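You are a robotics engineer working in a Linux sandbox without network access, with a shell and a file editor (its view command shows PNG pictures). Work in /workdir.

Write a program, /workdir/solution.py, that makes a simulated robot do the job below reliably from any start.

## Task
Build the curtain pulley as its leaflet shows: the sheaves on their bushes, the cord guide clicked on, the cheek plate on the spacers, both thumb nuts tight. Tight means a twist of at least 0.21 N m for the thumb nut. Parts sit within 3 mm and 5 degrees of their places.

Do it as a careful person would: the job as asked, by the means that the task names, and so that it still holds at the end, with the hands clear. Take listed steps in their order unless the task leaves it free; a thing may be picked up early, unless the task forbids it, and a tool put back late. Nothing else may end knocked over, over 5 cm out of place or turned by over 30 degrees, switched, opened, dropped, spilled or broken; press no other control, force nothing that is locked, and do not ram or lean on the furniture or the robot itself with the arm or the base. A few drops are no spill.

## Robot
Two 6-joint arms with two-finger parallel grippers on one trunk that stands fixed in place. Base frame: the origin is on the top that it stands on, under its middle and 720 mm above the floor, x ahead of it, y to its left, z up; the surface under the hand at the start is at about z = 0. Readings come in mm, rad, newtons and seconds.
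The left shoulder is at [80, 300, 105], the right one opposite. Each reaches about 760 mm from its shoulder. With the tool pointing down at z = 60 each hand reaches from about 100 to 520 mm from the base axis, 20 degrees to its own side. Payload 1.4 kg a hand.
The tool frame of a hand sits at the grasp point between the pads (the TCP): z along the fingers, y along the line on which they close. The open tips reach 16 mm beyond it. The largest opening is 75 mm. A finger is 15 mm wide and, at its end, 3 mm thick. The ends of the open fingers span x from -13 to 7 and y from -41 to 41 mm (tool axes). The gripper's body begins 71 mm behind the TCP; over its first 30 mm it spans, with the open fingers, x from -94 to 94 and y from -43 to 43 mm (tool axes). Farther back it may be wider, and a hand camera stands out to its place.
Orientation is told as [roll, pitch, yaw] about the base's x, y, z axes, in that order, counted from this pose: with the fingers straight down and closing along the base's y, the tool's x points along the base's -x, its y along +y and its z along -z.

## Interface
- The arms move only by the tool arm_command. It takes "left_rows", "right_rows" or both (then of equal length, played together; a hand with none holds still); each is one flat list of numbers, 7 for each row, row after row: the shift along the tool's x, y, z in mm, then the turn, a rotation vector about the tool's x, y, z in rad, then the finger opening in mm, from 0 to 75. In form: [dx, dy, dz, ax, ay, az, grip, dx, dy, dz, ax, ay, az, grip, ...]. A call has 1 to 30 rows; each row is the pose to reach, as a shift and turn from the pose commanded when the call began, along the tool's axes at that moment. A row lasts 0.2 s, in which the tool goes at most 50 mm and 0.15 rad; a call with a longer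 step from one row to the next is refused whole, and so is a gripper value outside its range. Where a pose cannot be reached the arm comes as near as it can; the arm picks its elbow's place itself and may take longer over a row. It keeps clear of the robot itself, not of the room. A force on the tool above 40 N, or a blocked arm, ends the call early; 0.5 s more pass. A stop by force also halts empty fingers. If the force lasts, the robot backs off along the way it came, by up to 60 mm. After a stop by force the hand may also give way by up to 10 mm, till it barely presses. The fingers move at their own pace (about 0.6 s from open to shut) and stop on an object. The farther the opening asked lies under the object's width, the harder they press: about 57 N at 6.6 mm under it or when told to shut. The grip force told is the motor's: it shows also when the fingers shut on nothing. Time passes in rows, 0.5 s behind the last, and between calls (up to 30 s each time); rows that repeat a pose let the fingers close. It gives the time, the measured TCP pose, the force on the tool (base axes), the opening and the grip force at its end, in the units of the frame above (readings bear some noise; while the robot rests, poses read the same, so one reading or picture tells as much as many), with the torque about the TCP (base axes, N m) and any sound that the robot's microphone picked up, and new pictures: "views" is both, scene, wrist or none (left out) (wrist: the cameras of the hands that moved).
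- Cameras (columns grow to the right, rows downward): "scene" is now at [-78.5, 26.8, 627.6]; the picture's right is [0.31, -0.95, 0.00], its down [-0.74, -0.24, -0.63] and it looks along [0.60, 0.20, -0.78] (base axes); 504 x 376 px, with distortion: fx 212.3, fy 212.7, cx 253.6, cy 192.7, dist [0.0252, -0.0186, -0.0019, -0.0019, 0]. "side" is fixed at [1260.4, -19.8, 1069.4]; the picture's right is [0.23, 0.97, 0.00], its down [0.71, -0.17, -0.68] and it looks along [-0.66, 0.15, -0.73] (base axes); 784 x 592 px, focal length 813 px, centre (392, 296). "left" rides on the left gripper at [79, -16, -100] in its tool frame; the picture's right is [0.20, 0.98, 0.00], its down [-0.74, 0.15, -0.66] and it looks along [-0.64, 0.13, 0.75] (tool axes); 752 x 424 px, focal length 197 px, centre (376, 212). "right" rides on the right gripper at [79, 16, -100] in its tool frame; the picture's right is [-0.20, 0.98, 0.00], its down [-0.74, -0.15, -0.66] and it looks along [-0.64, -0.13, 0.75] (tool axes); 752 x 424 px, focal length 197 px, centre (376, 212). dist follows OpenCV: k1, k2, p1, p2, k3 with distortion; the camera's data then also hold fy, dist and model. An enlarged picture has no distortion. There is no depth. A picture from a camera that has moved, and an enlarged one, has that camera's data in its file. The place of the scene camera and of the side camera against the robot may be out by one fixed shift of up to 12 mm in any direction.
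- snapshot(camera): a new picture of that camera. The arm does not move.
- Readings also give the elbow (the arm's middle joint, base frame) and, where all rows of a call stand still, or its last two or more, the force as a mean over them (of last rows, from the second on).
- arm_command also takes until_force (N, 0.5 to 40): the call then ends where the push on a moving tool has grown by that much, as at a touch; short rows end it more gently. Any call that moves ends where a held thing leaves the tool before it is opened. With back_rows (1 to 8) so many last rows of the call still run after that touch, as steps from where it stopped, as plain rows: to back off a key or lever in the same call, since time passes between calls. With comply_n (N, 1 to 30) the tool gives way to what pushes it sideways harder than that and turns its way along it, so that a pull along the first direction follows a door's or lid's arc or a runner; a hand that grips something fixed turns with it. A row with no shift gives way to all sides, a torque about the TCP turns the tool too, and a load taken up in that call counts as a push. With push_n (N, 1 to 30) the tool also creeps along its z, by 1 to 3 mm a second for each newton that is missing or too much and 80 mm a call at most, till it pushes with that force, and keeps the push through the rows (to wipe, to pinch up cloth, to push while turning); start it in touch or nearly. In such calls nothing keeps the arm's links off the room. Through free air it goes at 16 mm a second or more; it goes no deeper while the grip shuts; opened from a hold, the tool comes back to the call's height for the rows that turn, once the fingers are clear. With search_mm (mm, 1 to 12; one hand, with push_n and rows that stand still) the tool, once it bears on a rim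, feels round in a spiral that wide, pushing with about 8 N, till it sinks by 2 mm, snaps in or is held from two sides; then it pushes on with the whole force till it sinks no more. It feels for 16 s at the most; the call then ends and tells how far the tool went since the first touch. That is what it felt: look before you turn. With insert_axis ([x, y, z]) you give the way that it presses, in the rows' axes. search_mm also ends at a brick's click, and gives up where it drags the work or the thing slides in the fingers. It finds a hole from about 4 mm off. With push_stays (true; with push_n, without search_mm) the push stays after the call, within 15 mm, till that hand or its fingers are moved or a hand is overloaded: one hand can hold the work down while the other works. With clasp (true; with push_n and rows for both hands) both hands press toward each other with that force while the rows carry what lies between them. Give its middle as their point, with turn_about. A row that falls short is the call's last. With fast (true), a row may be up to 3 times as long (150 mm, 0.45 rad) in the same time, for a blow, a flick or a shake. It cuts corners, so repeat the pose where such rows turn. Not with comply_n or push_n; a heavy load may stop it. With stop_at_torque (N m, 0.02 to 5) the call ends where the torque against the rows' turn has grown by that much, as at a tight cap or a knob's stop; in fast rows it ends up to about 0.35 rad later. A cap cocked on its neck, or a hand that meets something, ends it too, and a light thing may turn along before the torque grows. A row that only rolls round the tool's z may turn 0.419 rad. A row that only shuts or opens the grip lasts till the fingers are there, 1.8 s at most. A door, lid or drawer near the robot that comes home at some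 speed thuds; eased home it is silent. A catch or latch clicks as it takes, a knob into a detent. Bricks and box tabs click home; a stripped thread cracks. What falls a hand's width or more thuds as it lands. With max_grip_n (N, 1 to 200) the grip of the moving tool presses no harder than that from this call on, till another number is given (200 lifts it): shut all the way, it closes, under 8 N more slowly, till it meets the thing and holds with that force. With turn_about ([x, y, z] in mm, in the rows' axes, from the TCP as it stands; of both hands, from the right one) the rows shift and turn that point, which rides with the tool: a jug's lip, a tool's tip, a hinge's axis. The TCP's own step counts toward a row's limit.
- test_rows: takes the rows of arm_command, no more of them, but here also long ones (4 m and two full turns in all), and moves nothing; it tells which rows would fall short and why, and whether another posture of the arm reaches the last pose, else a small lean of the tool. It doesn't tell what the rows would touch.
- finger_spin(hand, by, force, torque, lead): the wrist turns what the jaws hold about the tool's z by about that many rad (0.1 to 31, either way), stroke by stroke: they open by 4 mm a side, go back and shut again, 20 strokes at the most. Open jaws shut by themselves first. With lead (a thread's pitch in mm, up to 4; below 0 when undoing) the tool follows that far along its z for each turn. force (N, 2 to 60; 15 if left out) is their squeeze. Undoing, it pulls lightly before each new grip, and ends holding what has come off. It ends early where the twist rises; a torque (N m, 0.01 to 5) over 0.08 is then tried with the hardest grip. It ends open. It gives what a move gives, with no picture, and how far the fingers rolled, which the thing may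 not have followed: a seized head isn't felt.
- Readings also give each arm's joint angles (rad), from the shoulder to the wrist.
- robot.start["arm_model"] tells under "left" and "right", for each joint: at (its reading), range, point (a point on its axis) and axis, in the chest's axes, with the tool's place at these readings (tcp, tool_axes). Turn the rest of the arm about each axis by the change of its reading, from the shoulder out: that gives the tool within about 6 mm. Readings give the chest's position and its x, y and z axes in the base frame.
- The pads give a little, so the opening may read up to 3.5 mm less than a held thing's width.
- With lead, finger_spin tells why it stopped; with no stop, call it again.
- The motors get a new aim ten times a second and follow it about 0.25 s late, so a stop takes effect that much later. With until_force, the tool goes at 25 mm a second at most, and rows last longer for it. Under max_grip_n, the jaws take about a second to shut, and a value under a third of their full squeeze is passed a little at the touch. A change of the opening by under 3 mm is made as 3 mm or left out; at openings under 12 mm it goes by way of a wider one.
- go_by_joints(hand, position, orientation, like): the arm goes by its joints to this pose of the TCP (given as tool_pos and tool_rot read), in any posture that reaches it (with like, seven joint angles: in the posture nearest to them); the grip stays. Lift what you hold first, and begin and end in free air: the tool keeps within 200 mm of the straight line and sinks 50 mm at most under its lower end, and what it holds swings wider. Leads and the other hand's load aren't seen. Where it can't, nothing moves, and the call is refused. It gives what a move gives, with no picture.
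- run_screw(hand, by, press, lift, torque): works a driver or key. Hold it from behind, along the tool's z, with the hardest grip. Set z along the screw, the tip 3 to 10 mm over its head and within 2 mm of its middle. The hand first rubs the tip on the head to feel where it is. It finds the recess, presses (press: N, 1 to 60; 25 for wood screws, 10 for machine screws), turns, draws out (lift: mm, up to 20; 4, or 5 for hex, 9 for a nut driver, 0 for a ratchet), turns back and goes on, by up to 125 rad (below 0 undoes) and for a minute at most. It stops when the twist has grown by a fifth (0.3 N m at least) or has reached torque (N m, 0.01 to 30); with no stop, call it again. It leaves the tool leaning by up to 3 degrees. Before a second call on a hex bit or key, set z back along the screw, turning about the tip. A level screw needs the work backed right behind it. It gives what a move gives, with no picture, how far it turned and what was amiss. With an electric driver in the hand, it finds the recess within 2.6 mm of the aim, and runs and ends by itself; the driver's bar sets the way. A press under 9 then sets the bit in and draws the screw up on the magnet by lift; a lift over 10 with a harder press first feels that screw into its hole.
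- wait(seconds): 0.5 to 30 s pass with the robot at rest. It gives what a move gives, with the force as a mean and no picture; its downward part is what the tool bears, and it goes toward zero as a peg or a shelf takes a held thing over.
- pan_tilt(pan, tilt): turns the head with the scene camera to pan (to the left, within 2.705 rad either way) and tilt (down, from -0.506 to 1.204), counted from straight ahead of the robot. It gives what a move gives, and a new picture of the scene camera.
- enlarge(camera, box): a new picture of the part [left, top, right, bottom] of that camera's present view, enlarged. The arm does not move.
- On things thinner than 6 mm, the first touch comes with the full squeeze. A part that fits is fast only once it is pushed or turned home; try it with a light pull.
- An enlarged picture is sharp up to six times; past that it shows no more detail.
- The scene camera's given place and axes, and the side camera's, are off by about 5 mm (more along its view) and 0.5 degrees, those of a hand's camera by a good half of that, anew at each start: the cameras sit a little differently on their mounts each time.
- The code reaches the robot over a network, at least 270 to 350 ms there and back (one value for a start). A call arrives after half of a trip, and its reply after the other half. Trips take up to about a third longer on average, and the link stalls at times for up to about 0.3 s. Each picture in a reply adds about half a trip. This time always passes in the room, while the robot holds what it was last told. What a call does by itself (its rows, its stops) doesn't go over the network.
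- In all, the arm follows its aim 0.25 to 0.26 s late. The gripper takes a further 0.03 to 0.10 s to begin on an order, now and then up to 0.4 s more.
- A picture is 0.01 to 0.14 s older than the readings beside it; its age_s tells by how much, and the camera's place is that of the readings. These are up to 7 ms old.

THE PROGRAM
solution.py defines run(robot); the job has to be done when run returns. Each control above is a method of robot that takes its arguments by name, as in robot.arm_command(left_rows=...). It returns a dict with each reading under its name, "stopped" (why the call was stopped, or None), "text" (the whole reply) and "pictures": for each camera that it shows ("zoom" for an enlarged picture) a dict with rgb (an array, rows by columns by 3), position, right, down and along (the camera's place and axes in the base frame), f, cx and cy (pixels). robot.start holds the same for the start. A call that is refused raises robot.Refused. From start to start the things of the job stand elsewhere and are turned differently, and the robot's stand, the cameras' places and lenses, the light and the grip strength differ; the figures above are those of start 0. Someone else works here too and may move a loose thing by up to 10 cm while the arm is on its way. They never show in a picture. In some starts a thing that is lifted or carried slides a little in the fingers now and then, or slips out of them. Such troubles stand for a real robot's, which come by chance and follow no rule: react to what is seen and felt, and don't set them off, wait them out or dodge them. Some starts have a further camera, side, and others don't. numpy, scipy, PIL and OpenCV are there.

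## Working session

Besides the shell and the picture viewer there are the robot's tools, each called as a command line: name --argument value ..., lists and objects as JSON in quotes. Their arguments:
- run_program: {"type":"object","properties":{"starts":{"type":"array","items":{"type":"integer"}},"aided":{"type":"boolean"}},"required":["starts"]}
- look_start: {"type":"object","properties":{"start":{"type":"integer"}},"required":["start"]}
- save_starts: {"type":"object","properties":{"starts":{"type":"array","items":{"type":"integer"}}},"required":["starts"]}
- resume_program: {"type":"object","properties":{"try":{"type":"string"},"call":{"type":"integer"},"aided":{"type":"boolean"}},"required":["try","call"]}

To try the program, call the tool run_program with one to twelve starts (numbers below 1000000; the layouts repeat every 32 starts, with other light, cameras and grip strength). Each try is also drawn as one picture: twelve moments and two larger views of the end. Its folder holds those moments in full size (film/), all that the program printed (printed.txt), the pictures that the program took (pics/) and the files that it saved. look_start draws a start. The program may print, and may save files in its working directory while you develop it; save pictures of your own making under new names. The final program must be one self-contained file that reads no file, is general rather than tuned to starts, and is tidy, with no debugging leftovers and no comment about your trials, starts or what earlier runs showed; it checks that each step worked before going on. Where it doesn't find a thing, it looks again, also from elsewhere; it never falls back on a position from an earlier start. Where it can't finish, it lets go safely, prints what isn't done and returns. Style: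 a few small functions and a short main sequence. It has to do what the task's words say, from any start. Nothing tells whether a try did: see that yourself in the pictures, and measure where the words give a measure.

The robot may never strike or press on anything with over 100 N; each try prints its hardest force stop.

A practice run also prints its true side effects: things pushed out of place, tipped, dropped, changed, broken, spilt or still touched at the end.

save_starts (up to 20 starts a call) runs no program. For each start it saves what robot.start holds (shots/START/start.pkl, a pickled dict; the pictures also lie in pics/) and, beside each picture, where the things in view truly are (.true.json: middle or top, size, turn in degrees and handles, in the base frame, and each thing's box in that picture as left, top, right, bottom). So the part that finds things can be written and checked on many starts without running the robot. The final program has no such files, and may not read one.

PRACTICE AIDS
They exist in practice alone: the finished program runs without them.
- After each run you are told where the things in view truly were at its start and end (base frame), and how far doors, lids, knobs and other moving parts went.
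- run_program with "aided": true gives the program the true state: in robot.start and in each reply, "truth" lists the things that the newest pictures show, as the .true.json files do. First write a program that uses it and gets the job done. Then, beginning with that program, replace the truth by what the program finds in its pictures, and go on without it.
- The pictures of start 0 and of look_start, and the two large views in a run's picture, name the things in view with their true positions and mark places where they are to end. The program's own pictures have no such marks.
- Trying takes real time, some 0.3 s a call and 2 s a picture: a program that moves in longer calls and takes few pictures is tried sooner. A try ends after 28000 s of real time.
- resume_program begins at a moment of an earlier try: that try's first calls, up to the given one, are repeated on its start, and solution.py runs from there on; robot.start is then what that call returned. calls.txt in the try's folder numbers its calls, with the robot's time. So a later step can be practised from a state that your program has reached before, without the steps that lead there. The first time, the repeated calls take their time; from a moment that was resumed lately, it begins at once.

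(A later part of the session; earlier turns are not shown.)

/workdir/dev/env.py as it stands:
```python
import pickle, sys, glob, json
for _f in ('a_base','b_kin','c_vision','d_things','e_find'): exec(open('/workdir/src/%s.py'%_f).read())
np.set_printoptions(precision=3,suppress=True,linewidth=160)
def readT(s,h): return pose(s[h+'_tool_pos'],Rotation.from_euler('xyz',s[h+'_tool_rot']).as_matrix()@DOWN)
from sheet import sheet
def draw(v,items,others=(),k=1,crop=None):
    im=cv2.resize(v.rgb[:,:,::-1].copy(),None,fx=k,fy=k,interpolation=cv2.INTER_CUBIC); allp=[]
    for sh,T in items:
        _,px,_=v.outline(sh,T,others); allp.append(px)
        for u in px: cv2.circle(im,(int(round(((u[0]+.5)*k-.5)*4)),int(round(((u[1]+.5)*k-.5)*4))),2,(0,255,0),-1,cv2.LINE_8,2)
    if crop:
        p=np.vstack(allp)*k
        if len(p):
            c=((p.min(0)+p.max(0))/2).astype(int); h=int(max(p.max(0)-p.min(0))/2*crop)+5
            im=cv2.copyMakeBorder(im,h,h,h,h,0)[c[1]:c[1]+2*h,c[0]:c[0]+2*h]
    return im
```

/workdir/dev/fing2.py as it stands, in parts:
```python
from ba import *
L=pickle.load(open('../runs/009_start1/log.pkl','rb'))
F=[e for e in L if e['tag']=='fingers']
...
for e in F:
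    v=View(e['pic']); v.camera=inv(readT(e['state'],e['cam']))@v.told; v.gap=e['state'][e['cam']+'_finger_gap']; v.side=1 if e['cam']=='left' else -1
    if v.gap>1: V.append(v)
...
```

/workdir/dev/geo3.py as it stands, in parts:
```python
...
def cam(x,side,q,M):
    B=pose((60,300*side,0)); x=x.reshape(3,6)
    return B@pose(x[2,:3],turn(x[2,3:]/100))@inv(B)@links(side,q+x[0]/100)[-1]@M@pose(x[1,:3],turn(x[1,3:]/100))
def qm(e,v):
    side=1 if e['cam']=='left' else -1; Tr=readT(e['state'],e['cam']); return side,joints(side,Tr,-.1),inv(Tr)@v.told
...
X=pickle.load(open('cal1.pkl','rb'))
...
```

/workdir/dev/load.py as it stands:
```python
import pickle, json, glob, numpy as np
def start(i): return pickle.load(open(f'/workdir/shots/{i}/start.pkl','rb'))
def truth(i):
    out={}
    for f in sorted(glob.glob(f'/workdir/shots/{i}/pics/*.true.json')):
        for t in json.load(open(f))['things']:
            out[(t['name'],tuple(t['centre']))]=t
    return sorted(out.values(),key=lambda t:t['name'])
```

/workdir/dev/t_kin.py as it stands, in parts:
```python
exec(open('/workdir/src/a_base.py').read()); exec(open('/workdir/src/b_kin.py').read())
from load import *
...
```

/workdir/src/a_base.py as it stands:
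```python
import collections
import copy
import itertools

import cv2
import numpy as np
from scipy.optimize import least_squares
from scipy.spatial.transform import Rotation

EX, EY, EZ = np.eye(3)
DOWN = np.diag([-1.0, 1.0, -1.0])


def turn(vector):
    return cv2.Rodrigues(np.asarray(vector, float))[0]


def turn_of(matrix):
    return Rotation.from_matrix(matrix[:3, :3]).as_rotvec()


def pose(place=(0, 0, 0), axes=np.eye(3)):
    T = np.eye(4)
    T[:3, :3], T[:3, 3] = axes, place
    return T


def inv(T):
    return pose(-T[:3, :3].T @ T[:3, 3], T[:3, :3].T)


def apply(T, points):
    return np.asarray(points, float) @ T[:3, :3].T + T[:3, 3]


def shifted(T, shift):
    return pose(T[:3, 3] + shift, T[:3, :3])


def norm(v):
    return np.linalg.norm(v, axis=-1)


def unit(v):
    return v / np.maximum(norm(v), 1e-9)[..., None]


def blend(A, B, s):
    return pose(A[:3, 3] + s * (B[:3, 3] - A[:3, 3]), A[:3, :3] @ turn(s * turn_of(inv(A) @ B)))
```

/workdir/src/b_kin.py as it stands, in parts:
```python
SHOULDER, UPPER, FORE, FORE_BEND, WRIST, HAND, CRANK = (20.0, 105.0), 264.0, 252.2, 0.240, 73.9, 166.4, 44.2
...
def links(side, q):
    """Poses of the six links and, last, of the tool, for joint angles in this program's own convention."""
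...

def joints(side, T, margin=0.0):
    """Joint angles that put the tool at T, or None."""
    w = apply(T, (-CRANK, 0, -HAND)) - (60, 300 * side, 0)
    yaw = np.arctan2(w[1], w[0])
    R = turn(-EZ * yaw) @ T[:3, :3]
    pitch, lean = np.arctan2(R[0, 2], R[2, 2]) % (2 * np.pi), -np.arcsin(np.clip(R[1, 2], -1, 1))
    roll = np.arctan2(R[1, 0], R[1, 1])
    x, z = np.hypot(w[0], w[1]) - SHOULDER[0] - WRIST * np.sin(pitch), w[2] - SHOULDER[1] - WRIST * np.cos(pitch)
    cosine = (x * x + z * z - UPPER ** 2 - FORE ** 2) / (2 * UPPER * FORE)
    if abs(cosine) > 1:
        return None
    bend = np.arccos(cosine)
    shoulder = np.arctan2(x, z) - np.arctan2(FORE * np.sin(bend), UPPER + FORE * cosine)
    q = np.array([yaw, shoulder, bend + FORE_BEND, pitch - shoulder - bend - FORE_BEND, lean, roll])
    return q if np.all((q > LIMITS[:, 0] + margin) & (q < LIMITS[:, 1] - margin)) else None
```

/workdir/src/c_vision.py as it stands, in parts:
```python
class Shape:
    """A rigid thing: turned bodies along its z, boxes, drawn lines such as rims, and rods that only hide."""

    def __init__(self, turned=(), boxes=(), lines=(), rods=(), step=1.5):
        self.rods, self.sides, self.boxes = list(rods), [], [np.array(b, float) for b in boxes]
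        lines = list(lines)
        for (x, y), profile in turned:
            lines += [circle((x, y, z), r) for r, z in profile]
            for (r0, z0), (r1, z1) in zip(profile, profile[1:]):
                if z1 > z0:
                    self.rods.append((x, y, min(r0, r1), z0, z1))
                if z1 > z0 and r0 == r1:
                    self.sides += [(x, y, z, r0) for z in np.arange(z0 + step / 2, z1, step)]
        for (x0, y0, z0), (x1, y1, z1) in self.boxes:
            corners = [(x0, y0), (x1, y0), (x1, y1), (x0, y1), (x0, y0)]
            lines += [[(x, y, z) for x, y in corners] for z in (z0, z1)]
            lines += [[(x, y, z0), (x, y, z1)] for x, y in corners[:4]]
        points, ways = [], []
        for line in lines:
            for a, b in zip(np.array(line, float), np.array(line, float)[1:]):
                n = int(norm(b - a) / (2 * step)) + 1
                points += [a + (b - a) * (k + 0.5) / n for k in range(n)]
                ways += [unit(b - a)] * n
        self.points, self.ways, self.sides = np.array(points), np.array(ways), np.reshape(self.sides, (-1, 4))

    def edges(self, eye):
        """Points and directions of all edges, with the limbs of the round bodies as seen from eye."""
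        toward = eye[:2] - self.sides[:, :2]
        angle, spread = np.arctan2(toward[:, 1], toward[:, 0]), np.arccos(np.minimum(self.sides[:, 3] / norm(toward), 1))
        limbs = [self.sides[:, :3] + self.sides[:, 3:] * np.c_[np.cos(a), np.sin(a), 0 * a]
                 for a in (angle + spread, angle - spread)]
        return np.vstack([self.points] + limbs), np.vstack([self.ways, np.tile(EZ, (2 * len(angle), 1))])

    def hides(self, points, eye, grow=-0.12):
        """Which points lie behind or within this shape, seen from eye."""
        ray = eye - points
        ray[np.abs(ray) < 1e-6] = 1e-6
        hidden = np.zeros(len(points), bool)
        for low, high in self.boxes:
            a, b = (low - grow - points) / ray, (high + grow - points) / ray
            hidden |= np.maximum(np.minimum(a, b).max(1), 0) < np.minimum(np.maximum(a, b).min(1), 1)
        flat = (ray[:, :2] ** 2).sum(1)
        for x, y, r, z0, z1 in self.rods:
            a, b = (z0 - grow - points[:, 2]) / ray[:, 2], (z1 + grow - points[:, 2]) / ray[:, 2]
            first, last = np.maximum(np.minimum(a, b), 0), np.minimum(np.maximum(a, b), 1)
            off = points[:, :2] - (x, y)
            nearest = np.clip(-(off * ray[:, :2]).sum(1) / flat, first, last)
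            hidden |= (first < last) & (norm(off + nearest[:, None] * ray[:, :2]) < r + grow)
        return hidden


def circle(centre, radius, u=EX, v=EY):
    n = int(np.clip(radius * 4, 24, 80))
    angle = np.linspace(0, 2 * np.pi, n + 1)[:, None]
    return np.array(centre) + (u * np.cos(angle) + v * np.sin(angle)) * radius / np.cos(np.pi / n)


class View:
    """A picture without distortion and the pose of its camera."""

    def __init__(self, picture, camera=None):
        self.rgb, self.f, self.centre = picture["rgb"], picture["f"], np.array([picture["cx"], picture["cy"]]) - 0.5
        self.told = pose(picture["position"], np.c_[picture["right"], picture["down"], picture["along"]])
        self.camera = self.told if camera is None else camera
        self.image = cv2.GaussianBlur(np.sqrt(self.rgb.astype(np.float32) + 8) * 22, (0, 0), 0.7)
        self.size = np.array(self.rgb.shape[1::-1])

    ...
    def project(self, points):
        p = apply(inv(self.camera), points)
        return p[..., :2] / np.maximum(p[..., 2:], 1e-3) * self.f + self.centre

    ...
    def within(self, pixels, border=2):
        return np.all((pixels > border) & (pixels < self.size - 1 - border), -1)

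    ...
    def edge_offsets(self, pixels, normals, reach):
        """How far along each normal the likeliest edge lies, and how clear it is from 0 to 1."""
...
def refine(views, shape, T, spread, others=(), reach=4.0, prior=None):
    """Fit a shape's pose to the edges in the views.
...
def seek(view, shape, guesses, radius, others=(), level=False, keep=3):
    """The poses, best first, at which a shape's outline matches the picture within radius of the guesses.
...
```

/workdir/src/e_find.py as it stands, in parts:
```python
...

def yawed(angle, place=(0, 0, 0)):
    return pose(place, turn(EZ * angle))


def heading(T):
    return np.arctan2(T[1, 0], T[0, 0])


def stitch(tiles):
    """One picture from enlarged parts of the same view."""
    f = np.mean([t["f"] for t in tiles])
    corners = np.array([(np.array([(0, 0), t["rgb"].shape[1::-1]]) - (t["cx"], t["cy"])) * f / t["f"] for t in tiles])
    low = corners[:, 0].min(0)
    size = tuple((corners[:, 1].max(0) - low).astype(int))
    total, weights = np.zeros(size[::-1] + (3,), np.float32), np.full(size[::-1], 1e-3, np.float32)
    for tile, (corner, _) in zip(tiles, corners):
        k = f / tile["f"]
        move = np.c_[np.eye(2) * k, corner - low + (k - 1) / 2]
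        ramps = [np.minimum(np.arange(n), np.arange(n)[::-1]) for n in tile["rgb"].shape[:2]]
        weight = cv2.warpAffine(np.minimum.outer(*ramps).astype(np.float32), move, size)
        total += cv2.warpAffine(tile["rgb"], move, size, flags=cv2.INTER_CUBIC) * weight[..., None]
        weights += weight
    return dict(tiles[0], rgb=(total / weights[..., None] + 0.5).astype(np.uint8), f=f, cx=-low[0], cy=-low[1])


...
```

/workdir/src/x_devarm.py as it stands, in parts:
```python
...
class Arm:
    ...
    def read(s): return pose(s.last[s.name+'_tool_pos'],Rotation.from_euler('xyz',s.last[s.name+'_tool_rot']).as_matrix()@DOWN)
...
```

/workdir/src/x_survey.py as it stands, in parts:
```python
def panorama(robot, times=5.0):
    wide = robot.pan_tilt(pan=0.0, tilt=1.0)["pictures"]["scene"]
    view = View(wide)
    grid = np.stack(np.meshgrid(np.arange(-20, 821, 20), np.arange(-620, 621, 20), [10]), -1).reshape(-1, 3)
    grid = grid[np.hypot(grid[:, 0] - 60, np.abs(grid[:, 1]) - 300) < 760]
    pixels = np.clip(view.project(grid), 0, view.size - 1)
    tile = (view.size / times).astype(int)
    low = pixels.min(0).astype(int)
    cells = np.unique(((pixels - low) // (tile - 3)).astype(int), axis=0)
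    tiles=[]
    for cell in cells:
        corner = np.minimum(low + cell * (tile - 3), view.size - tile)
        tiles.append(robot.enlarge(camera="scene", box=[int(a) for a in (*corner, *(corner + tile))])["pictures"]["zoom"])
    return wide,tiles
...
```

View /workdir/dev/s.png

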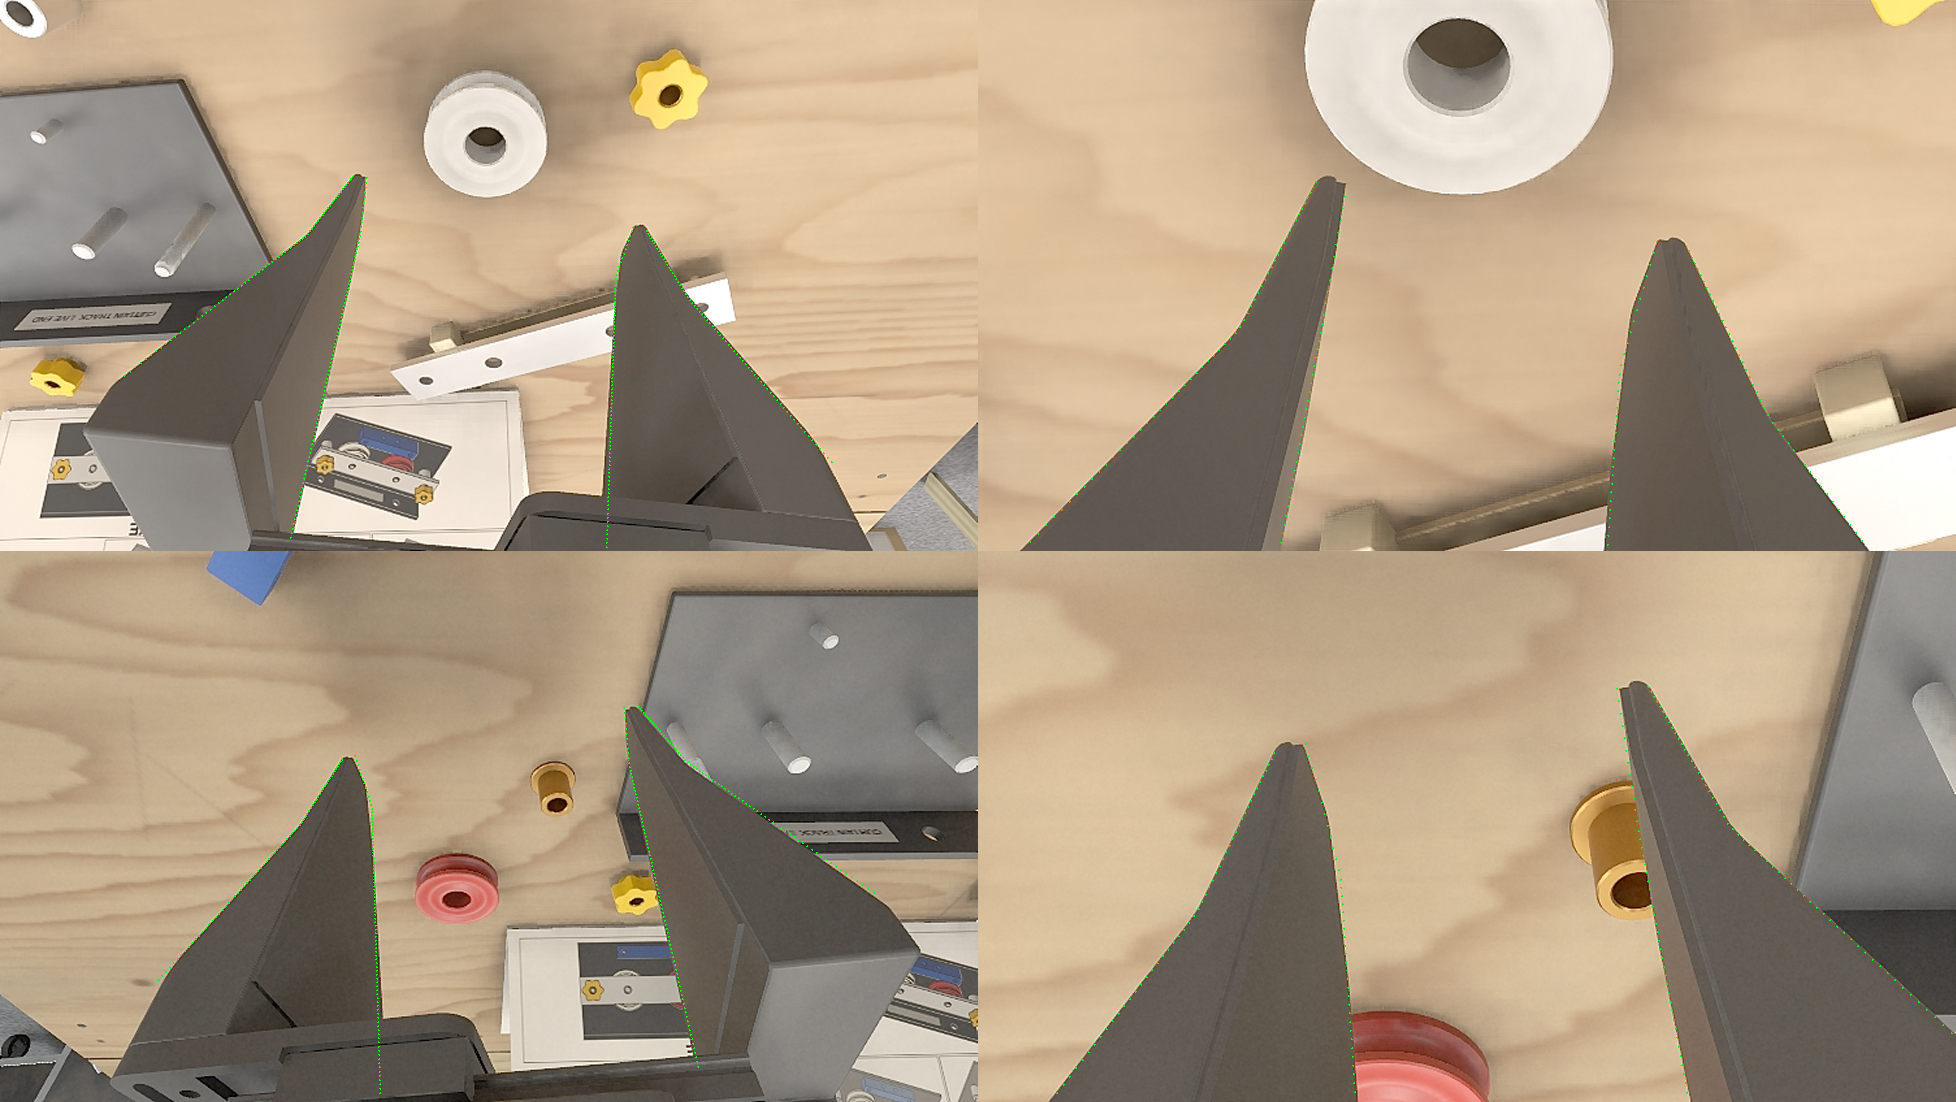

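```bash
cd /workdir/dev && cat > fing3.py <<'EOF'
from ba import *
from load import start
L=pickle.load(open('../runs/009_start1/log.pkl','rb'))
F=[e for e in L if e['tag']=='fingers']
# polylines for the finger on the camera's side (a) and the other (b); y is measured outward from the pad
P0=np.array([[(6,3.2,14.5),(6.4,7.8,-12.4),(6.8,23,-49)],[(6,3.2,14.5),(6.4,7.8,-12.4),(6.8,23,-49)],[(6,0,15.5),(-10.4,0,11.3),(-45,1.5,-41)],[(6,0,15.5),(-10.4,0,11.3),(-45,1.5,-41)]],float)
S=(-1,1,-1,1)
def pts(P,gap,side):
    p=[];w=[]
    for k,(l0,l,s) in enumerate(zip(P0,P,S)):
        if k==2 and gap<50: continue
        l=(l+(0,gap/2,0))*(1,s*side,1)
        for j in range(2):
            n=int(norm(l0[j+1]-l0[j])); t=np.linspace(.08,.92,n)[:,None]; p.append(l[j]+(l[j+1]-l[j])*t); w.append(np.tile(unit(l[j+1]-l[j]),(n,1)))
    return np.vstack(p),np.vstack(w)
V=[]
for e in F:
    v=View(e['pic']); v.camera=inv(readT(e['state'],e['cam']))@v.told; v.gap=e['state'][e['cam']+'_finger_gap']; v.side=1 if e['cam']=='left' else -1
    if v.gap>30: V.append(v)
N=36
def cams(x,v):
    k=N+(0 if v.side>0 else 6); return pose(x[k:k+3],turn(x[k+3:k+6]/100))
x=np.r_[P0.ravel(),-4.4,3.8,0,0,0,0,-1.7,-.8,4,0,0,0]; x0=x.copy()
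for it,reach in enumerate((2,2,1.5,1.5,1,1,.7,.5,.4,.4)):
    obs=[]
    for v in V:
        p,w=pts(x[:N].reshape(4,3,3),v.gap,v.side); T=cams(x,v); P=apply(T,p); px=v.project(P); way=unit(v.project(P+.1*w@T[:3,:3].T)-px); n=np.c_[-way[:,1],way[:,0]]
        gap,clear=v.edge_offsets(px,n,max(2,reach*v.f/130)); obs.append((px+n*gap[:,None],n,clear*v.within(px)))
    def res(x):
        return np.concatenate([((v.project(apply(cams(x,v),pts(x[:N].reshape(4,3,3),v.gap,v.side)[0]))-p)*n).sum(1)*c for v,(p,n,c) in zip(V,obs)]+[(x-x0)*np.r_[[.3]*N,[.1]*3,[1]*3,[.1]*3,[1]*3]])
    r=least_squares(res,x,loss='soft_l1',f_scale=.4,max_nfev=15); x=r.x; f=np.abs(r.fun[r.fun!=0]); print(np.median(f),np.percentile(f,90))
P=x[:N].reshape(4,3,3); print(P.reshape(4,9).round(1),x[N:])
def shape(gap,side):
    sh=Shape(lines=[[(0,0,0),(1,0,0)]]); sh.points,sh.ways=pts(P,gap,side); return sh
R={1:[],-1:[]}
for i in range(32):
    s=start(i)
    for h,side in(('left',1),('right',-1)):
        v=View(s['pictures'][h]); v.camera=inv(readT(s,h))@v.told; sh=shape(s[h+'_finger_gap'],side)
        T,sc,_=max((refine([v],sh,U,[5,5,5,.01,.01,.01],reach=2,prior=np.eye(4)) for U in seek(v,sh,[np.eye(4)],10)),key=lambda f:f[1])
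        R[side].append(np.r_[T[:3,3],turn_of(T)*100,sc])
for side in R:
    a=np.array(R[side]); print(side,a.mean(0),a.std(0),a[:,6].min()); print(a[1])
EOF
python3 fing3.py
```

```text
0.2910235443256887 1.1179265470297013
0.24524081057564456 0.9691481216389073
0.23940930989877732 1.0172830661276515
0.24540696766045866 0.9368169101134268
0.24416052538207114 0.9345969746778278
0.24429554662133943 0.9000965025413643
0.23592471851403396 0.8857508348521244
0.2446970107709257 0.8750918491799966
0.24125364333991928 0.8759307795953423
0.2411331204787028 0.8880539571862902
[[ 10.    3.1  14.5  10.5   6.1 -21.   11.7  14.9 -49.4]
 [  0.9   3.5  14.6  -0.   10.3  -8.2  -1.9  31.9 -48.1]
 [  7.4   1.8  11.3 -10.6   1.7  -2.5 -44.1   3.  -41.7]
 [  5.9  -0.7  16.9 -10.6  -2.3  14.6 -57.2   1.3 -38.8]] [-4.71   4.711  4.232 -9.156  0.204 -7.423 -2.091 -1.735  7.589  9.41  -0.131  8.402]
1 [ 0.777  2.962  0.843 -1.185  0.539  0.584  0.783] [3.285 1.812 3.075 0.254 0.491 0.215 0.018] 0.7321792688551518
[-3.509  6.476  0.105 -1.499  0.916  0.783  0.803]
-1 [ 1.176 -2.941  0.223  1.319  0.475 -0.592  0.783] [3.246 1.921 2.674 0.51  0.65  0.243 0.035] 0.6386278664621446
[-0.199 -3.458  3.223  1.033  0.832 -0.428  0.792]
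```

```bash
cd /workdir/dev && sed -i 's/if v.gap>30/if v.gap>70/; s/\[.1\]\*3,\[1\]\*3,\[.1\]\*3,\[1\]\*3/[.1]*3,[6]*3,[.1]*3,[6]*3/; s/\[\[.3\]\*N/[[1]*N/; s/\[5,5,5,.01,.01,.01\]/[5,5,5,.004,.004,.004]/' fing3.py && python3 fing3.py
```

```text
0.11972302128553816 0.6949693134834601
0.108774966646334 0.5835266626067755
0.1054672761848144 0.5149242217628804
0.10158052606394077 0.5374367002969467
0.1003466053566821 0.5235546502420294
0.099049601134626 0.5076913873098904
0.10663886291867732 0.5128205330379684
0.1048562382460845 0.5059759588025027
0.09871247552670515 0.5045414496515801
0.09960750681369174 0.5023343054697861
[[  6.    3.1  14.5   6.8   7.8 -13.3   6.9  22.9 -49. ]
 [  6.    3.3  14.5   6.4   7.7 -12.3   6.6  22.9 -49. ]
 [  6.    0.1  15.4 -10.7  -0.   11.3 -45.2   1.4 -40.9]
 [  6.    0.4  15.3  -6.8   0.   14.1 -45.3  -0.5 -40.8]] [-4.397  3.776  1.014  0.027  0.052  0.356 -1.945 -0.989  3.856  0.022 -0.033  0.127]
1 [-1.14  -0.051  0.106  0.106 -0.087 -0.057  0.997] [3.332 1.88  2.372 0.23  0.191 0.126 0.006] 0.9791666666666666
[-5.228  3.675  0.69  -0.038 -0.029  0.173  0.994]
-1 [-0.556 -0.026 -0.267 -0.121 -0.062  0.075  0.995] [3.094 1.982 2.724 0.21  0.186 0.11  0.006] 0.9751683859951723
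[-1.749 -0.542  3.414 -0.157 -0.163  0.172  0.997]
```

```bash
cd /workdir/dev
cat > cal3.py <<'EOF'
from geo3 import *
MO={'left':pose((-4.397+.85,3.776,1.014),turn(np.array([0.027,0.052,0.356])/100)),'right':pose((-1.945+.85,-0.989,3.856),turn(np.array([0.022,-0.033,0.127])/100))}
if not os.path.exists('cal3.pkl'):
  out={}
  for h in('left','right'):
    D=[]
    for e in L6:
        if e['cam']!=h: continue
        v=View(e['pic']); a=qm(e,v); v.camera=cam(X[h],*a); T,s,I=refine([v],FRAME,F,[20,20,20,.1,.1,.1],reach=2)
        C=F@inv(T)@v.camera; D.append((a[1],C@inv(inv(MO[h])@a[2]),s,I))
    out[h]=D
  pickle.dump(out,open('cal3.pkl','wb'))
out=pickle.load(open('cal3.pkl','rb'))
def torques(side,q):
    c=links(side,q); ms=[(c[1],(0,0,130),1.2),(c[2],(0,0,130),1.0),(c[3],(0,0,40),.45),(c[4],(0,0,20),.4),(c[5],(0,0,80),.7)]
    ax=[EZ,EY,EY,EY,EX,EZ]; t=np.zeros(6)
    for j in range(1,6):
        for T,p,m in ms[j-1:]: t[j]+=np.cross(apply(T,p)-c[j][:3,3],(0,0,-m*9.81))@(c[j][:3,:3]@ax[j])/1000
    return t
def model(x,side,q,t):
    B=pose((60,300*side,0))
    return B@pose(x[6:9],turn(x[9:12]/100))@inv(B)@links(side,q+x[:6]/100+x[12:18]*t/100+x[24:30]*q/100)[-1]@pose(x[18:21],turn(x[21:24]/100))
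if __name__=='__main__':
 for h,side in(('left',1),('right',-1)):
    D=[d for d in out[h] if d[2]>.8]; TT=[torques(side,d[0]) for d in D]; print(h,len(D),np.std([d[0] for d in D],0),np.mean(TT,0))
    for name,free in (('off+xy',[0,1,2,3,4,5,6,7]),('off+base',list(range(9))+[9,10]),('off+xy+sag',[0,1,2,3,4,5,6,7,13,14,15,16]),('off+base+sag',list(range(11))+[13,14,15,16]),('off+xy+tool',[0,1,2,3,4,5,6,7,18,19,20,21,22]),('off+xy+scale',list(range(8))+list(range(24,30))),('all',list(range(30)))):
        def res(y):
            x=np.zeros(30); x[free]=y
            return np.r_[np.ravel([np.r_[(M:=model(x,side,d[0],t))[:3,3]-d[1][:3,3],np.degrees(turn_of(M[:3,:3]@d[1][:3,:3].T))*3] for d,t in zip(D,TT)]),y*.03]
        r=least_squares(res,np.zeros(len(free)),loss='soft_l1',f_scale=.5); f=r.fun[:len(D)*6].reshape(-1,6)/[1,1,1,3,3,3]
        print('%-13s'%name,np.sqrt((f**2).mean(0)).round(2),r.x.round(1))
EOF
python3 cal3.py
```

```text
left 31 [0.172 0.249 0.335 0.274 0.149 0.731] [ 0.     6.969  5.71   0.63   0.034 -0.   ]
off+xy        [0.78 0.65 1.1  0.24 0.12 0.2 ] [ 0.8  0.8  0.2 -2.   0.4  1.8 -8.8 -3.1]
off+base      [0.85 0.66 0.37 0.13 0.08 0.11] [ 0.9  1.7 -0.5 -1.6  1.9  1.3 -5.4 -0.2 -0.7  0.6 -1.7]
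off+xy+sag    [0.86 0.56 1.   0.23 0.12 0.2 ] [ 0.8 -0.3 -1.6 -2.   0.4  1.9 -8.4 -4.   0.1  0.4  0.1  0.2]
off+base+sag  [0.76 0.6  0.29 0.09 0.08 0.11] [ 0.9  0.4  0.7 -0.4  1.9  1.3 -3.3 -2.6 -5.9  0.2 -2.1  0.1 -0.4  1.1  1.4]
off+xy+tool   [0.67 0.66 1.14 0.17 0.09 0.19] [ 0.7  1.1 -0.1 -2.2  0.1  1.8 -9.4 -2.6  0.8  0.4 -0.3  0.3  0.3]
off+xy+scale  [0.72 0.57 1.03 0.22 0.1  0.21] [ 0.   1.1  0.7 -1.2  0.3  1.9 -9.4 -2.6 -0.9 -0.2 -0.5 -0.8 -0.7  0.2]
all           [0.43 0.33 0.24 0.06 0.04 0.07] [-0.2  0.7  1.2  0.1  1.9  0.6 -2.3 -1.  -4.3  0.  -2.7 -0.2  0.   0.2 -0.3  0.1  4.5 -0.  -0.1  1.3 -0.7  0.1  0.1  0.  -0.8 -1.4 -0.2 -0.8  1.  -0. ]
right 31 [0.243 0.301 0.355 0.261 0.185 0.551] [ 0.     5.576  5.693  0.616 -0.015  0.   ]
off+xy        [0.67 0.84 0.47 0.14 0.11 0.16] [ -1.1   0.8  -1.3  -5.8  -0.9   7.3 -18.4  -2.1]
off+base      [0.63 0.72 0.51 0.13 0.11 0.15] [ -1.2   1.2   0.9  -8.   -1.    7.3 -18.3  -2.1   5.6   0.2  -0.3]
off+xy+sag    [0.61 0.73 0.49 0.17 0.08 0.16] [ -1.2   0.8  -3.   -5.9  -0.9   7.2 -18.7  -2.1   0.    0.3   0.3   0. ]
off+base+sag  [0.59 0.7  0.48 0.12 0.09 0.17] [ -1.2   1.1   0.   -7.7  -1.    7.3 -17.8  -1.5   4.3   0.4  -0.5   0.    0.1   0.3   1. ]
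off+xy+tool   [0.41 0.37 0.31 0.11 0.08 0.12] [ -0.7   0.5  -0.5  -6.7  -0.7   7.7 -18.2  -1.9  -0.8  -1.2  -1.2   0.    0.4]
off+xy+scale  [0.64 0.7  0.43 0.18 0.1  0.13] [ -1.2   0.9  -2.2  -5.4  -0.9   7.3 -18.7  -2.1   0.    0.4   0.4  -0.3   0.1  -0.3]
all           [0.39 0.3  0.15 0.06 0.05 0.09] [ -0.1   0.8  -0.2  -7.4  -1.    4.1 -16.2  -2.4   1.9   0.2  -1.   -0.1   0.    0.    0.    0.5   5.1   0.   -1.1   0.1   0.4  -0.    0.3   4.   -0.5   0.2
   0.1   0.3   1.6  -0.1]
```

```bash
cd /workdir && python3 - <<'EOF'
import re
s=open('src/a_base.py').read()
s=s.replace("from scipy.spatial.transform import Rotation","from scipy.spatial import ConvexHull\nfrom scipy.spatial.transform import Rotation")
s+='''

def yawed(angle, place=(0, 0, 0)):
    return pose(place, turn(EZ * angle))


def heading(T):
    return np.arctan2(T[1, 0], T[0, 0])
'''
open('src/a_base.py','w').write(s)
s=open('src/e_find.py').read()
s=s[:s.index('def yawed')]+s[s.index('def stitch'):]
open('src/e_find.py','w').write(s)
s=open('src/c_vision.py').read()
s=s.replace('''"""A rigid thing: turned bodies along its z, boxes, drawn lines such as rims, and rods that only hide."""''','''"""A rigid thing: turned bodies along its z, boxes, drawn lines such as rims, and rods and hulls without edges."""''')
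s=s.replace('''    def __init__(self, turned=(), boxes=(), lines=(), rods=(), step=1.5):
        self.rods, self.sides, self.boxes = list(rods), [], [np.array(b, float) for b in boxes]
        lines = list(lines)
''','''    def __init__(self, turned=(), boxes=(), lines=(), rods=(), hulls=(), step=1.5):
        self.rods, self.sides, lines = list(rods), [], list(lines)
        hulls = list(hulls) + [corners(*box) for box in boxes]
        self.hulls = [np.unique(ConvexHull(hull).equations.round(6), axis=0) for hull in hulls]
''')
s=s.replace('''in self.boxes:
            corners = [(x0, y0), (x1, y0), (x1, y1), (x0, y1), (x0, y0)]
            lines += [[(x, y, z) for x, y in corners] for z in (z0, z1)]
            lines += [[(x, y, z0), (x, y, z1)] for x, y in corners[:4]]''','''in boxes:
            ring = [(x0, y0), (x1, y0), (x1, y1), (x0, y1), (x0, y0)]
            lines += [[(x, y, z) for x, y in ring] for z in (z0, z1)]
            lines += [[(x, y, z0), (x, y, z1)] for x, y in ring[:4]]''')
s=s.replace('''        for low, high in self.boxes:
            a, b = (low - grow - points) / ray, (high + grow - points) / ray
            hidden |= np.maximum(np.minimum(a, b).max(1), 0) < np.minimum(np.maximum(a, b).min(1), 1)
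''','''        for faces in self.hulls:
            rate = ray @ faces[:, :3].T + 1e-9
            cut = (grow - points @ faces[:, :3].T - faces[:, 3]) / rate
            hidden |= np.where(rate < 0, cut, 0).max(1, initial=0) < np.where(rate > 0, cut, 1).min(1, initial=1)
''')
s=s.replace('''        return hidden

''','''        return hidden

    def distance(self, points):
        """How far each point lies outside this shape, at least."""
        x, y, r, z0, z1 = np.reshape(self.rods, (-1, 5, 1)).transpose(1, 0, 2)
        rods = np.maximum(np.hypot(points[:, 0] - x, points[:, 1] - y) - r, np.maximum(z0 - points[:, 2], points[:, 2] - z1))
        return np.vstack([rods] + [(points @ faces[:, :3].T + faces[:, 3]).max(1) for faces in self.hulls]).min(0)


def corners(low, high):
    return list(itertools.product(*zip(low, high)))

''')
open('src/c_vision.py','w').write(s)
s=open('src/b_kin.py').read()
s=s.replace('def joints(side, T, margin=0.0):\n    """Joint angles that put the tool at T, or None."""','def joints(side, T):\n    """Joint angles that put the tool at T; beyond the arm\'s length, those of the stretched arm."""')
s=s.replace('''    if abs(cosine) > 1:
        return None
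    bend = np.arccos(cosine)
''','''    bend = np.arccos(np.clip(cosine, -1, 1))
''')
s=s.replace("np.arctan2(FORE * np.sin(bend), UPPER + FORE * cosine)","np.arctan2(FORE * np.sin(bend), UPPER + FORE * np.cos(bend))")
s=s[:s.index("    q = np.array([yaw")]+"    return np.array([yaw, shoulder, bend + FORE_BEND, pitch - shoulder - bend - FORE_BEND, lean, roll])\n"
open('src/b_kin.py','w').write(s)
EOF
python3 - <<'EOF'
import pickle
s=pickle.load(open('/workdir/shots/3/start.pkl','rb'))
print(s.keys()); print(s['arm_model']['left']); print({k:(v if k!='rgb' else v.shape) for k,v in s['pictures']['scene'].items()})
for i in range(32):
    s=pickle.load(open(f'/workdir/shots/{i}/start.pkl','rb')); print(i,s['left_tool_pos'],s['right_tool_pos'],s['right_tool_rot'],s['head pan, tilt'],list(s['pictures'])[3:])
EOF
```

```text
dict_keys(['stopped', 'text', 'clock', 'left_tool_pos', 'left_tool_rot', 'left_contact_force', 'left_ft_torque', 'left_finger_gap', 'left_gripper_force', 'left_joint angles', 'left_elbow', 'right_tool_pos', 'right_tool_rot', 'right_contact_force', 'right_ft_torque', 'right_finger_gap', 'right_gripper_force', 'right_joint angles', 'right_elbow', 'chest position', 'chest axes', 'head pan, tilt', 'pictures', 'arm_model'])
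{'at': [0.00611, 0.45256, 0.0, 1.28352, 1.43658, 1.56731, 0.00716], 'range': [[-2.58309, 3.01942], [-1.53589, 2.05949], [0.0, 0.0], [0.03491, 3.05433], [-1.53589, 1.53589], [0.03491, 3.10669], [-2.05949, 2.05949]], 'point': [[60.0, 300.0, -40.9], [80.0, 299.9, 0.0], [80.0, 299.9, 0.0], [195.4, 299.1, 237.5], [447.0, 297.6, 256.3], [484.1, 297.4, 181.1], [443.6, 297.5, 147.1]], 'axis': [[0.0, 0.0, -1.0], [0.0061, 1.0, 0.0], [0.0, 0.0, 0.0], [0.0061, 1.0, 0.0], [0.0061, 1.0, 0.0], [0.9995, -0.0061, -0.0312], [0.0312, 0.0033, 0.9995]], 'slides': [False, False, False, False, False, False, False], 'tcp': [395.5, 297.0, 17.5], 'tool_axes': [[-0.9995, -0.001, 0.0313], [-0.0011, 1.0, -0.0033], [-0.0312, -0.0033, -0.9995]]}
{'position': array([-80.7,  19.9, 622.7]), 'right': array([ 0.2433, -0.9699,  0.    ]), 'down': array([-0.7887, -0.1979, -0.582 ]), 'along': array([ 0.5645,  0.1416, -0.8132]), 'f': 206.2, 'cx': 253.6, 'cy': 192.7, 'fy': 206.6, 'dist': array([ 0.0252, -0.0186, -0.0019, -0.0019,  0.    ]), 'model': 'radial', 'age_s': 0.118, 'rgb': (376, 504, 3)}
0 [397.8, 296.9, 111.7] [397.9, -297.4, 121.3] [0.002, 0.028, -0.002] [0.318, 0.892] ['side']
1 [396.5, 297.3, 122.2] [399.6, -297.3, 126.6] [0.005, 0.019, 0.016] [0.03, 0.817] ['side']
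2 [397.9, 296.8, 107.2] [306.1, -297.6, 125.5] [0.001, 0.025, 0.0] [0.115, 0.963] ['side']
3 [395.6, 297.1, 122.5] [238.2, -461.2, 130.3] [0.004, 0.0, -0.004] [0.246, 0.949] ['side']
4 [397.2, 297.1, 113.2] [397.8, -296.8, 120.1] [0.003, 0.031, 0.004] [0.155, 1.005] ['side']
5 [396.8, 297.0, 112.2] [398.4, -297.0, 118.8] [0.0, 0.026, 0.002] [0.002, 1.021] ['side']
6 [395.8, 296.8, 113.7] [398.1, -296.7, 120.6] [0.004, 0.03, 0.002] [0.649, 0.998] ['side']
7 [396.7, 297.0, 107.4] [397.9, -296.6, 118.5] [0.003, 0.031, 0.002] [0.044, 1.052] ['side']
8 [398.3, 297.0, 118.0] [397.6, -296.8, 121.3] [0.002, 0.026, 0.002] [-0.063, 1.042] ['side']
9 [398.9, 296.9, 117.8] [398.2, -297.1, 120.8] [0.002, 0.028, -0.003] [0.244, 1.016] ['side']
10 [396.9, 297.2, 113.7] [398.2, -297.1, 120.7] [0.004, 0.028, 0.007] [0.187, 1.021] ['side']
11 [398.2, 297.5, 120.9] [399.8, -297.3, 126.7] [0.002, 0.017, -0.002] [0.089, 1.127] ['side']
12 [396.3, 296.8, 115.8] [379.3, -407.8, 122.5] [0.009, 0.019, -0.001] [0.464, 1.037] ['side']
13 [398.8, 296.7, 114.3] [398.3, -299.8, 122.0] [-0.004, 0.022, -0.005] [0.403, 0.951] ['side']
14 [397.2, 297.0, 116.9] [397.5, -296.8, 121.3] [0.002, 0.028, 0.003] [-0.094, 1.0] ['side']
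15 [397.5, 297.6, 113.6] [398.4, -297.2, 120.5] [0.004, 0.028, 0.002] [0.49, 0.866] ['side']
16 [394.1, 296.7, 116.8] [382.0, -408.9, 123.0] [0.005, 0.012, 0.0] [0.234, 1.011] ['side']
17 [397.8, 297.5, 123.5] [398.8, -297.1, 126.9] [0.005, 0.019, 0.014] [0.141, 0.934] ['side']
18 [397.9, 296.6, 116.8] [398.2, -297.2, 120.3] [0.002, 0.029, -0.002] [-0.066, 0.951] ['side']
19 [397.3, 297.1, 105.1] [397.8, -296.7, 122.2] [0.002, 0.019, 0.003] [0.035, 0.962] ['side']
20 [396.4, 297.6, 113.2] [397.9, -296.8, 120.2] [0.004, 0.03, 0.002] [0.148, 1.042] ['side']
21 [396.6, 297.0, 113.8] [379.4, -406.8, 120.5] [0.009, 0.024, -0.001] [0.002, 1.086] ['side']
22 [398.1, 297.6, 124.3] [399.2, -296.7, 127.1] [0.005, 0.017, 0.003] [0.211, 0.941] ['side']
23 [397.1, 297.1, 113.5] [398.4, -297.4, 120.4] [0.003, 0.026, 0.0] [0.007, 0.939] ['side']
24 [396.8, 296.9, 113.5] [397.5, -297.6, 121.1] [0.002, 0.032, -0.002] [0.003, 0.846] ['side']
25 [397.0, 297.1, 113.8] [397.5, -297.3, 120.5] [0.002, 0.03, -0.002] [-0.12, 1.079] ['side']
26 [186.8, 627.4, 116.1] [397.9, -299.9, 123.5] [-0.002, 0.021, -0.003] [0.229, 1.025] ['side']
27 [398.0, 297.1, 111.0] [397.8, -297.0, 120.3] [0.003, 0.03, 0.002] [-0.005, 1.047] ['side']
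28 [397.0, 297.0, 125.4] [395.9, -297.0, 123.3] [0.004, 0.035, 0.002] [0.157, 1.026] ['side']
29 [394.4, 296.8, 114.9] [398.5, -298.3, 121.1] [0.004, 0.028, -0.002] [0.082, 1.093] ['side']
30 [397.6, 297.0, 122.5] [397.5, -297.2, 124.9] [0.002, 0.028, -0.002] [0.166, 0.965] ['side']
31 [394.5, 297.9, 118.8] [396.8, -299.2, 124.9] [0.004, 0.022, -0.007] [0.014, 1.045] ['side']
```

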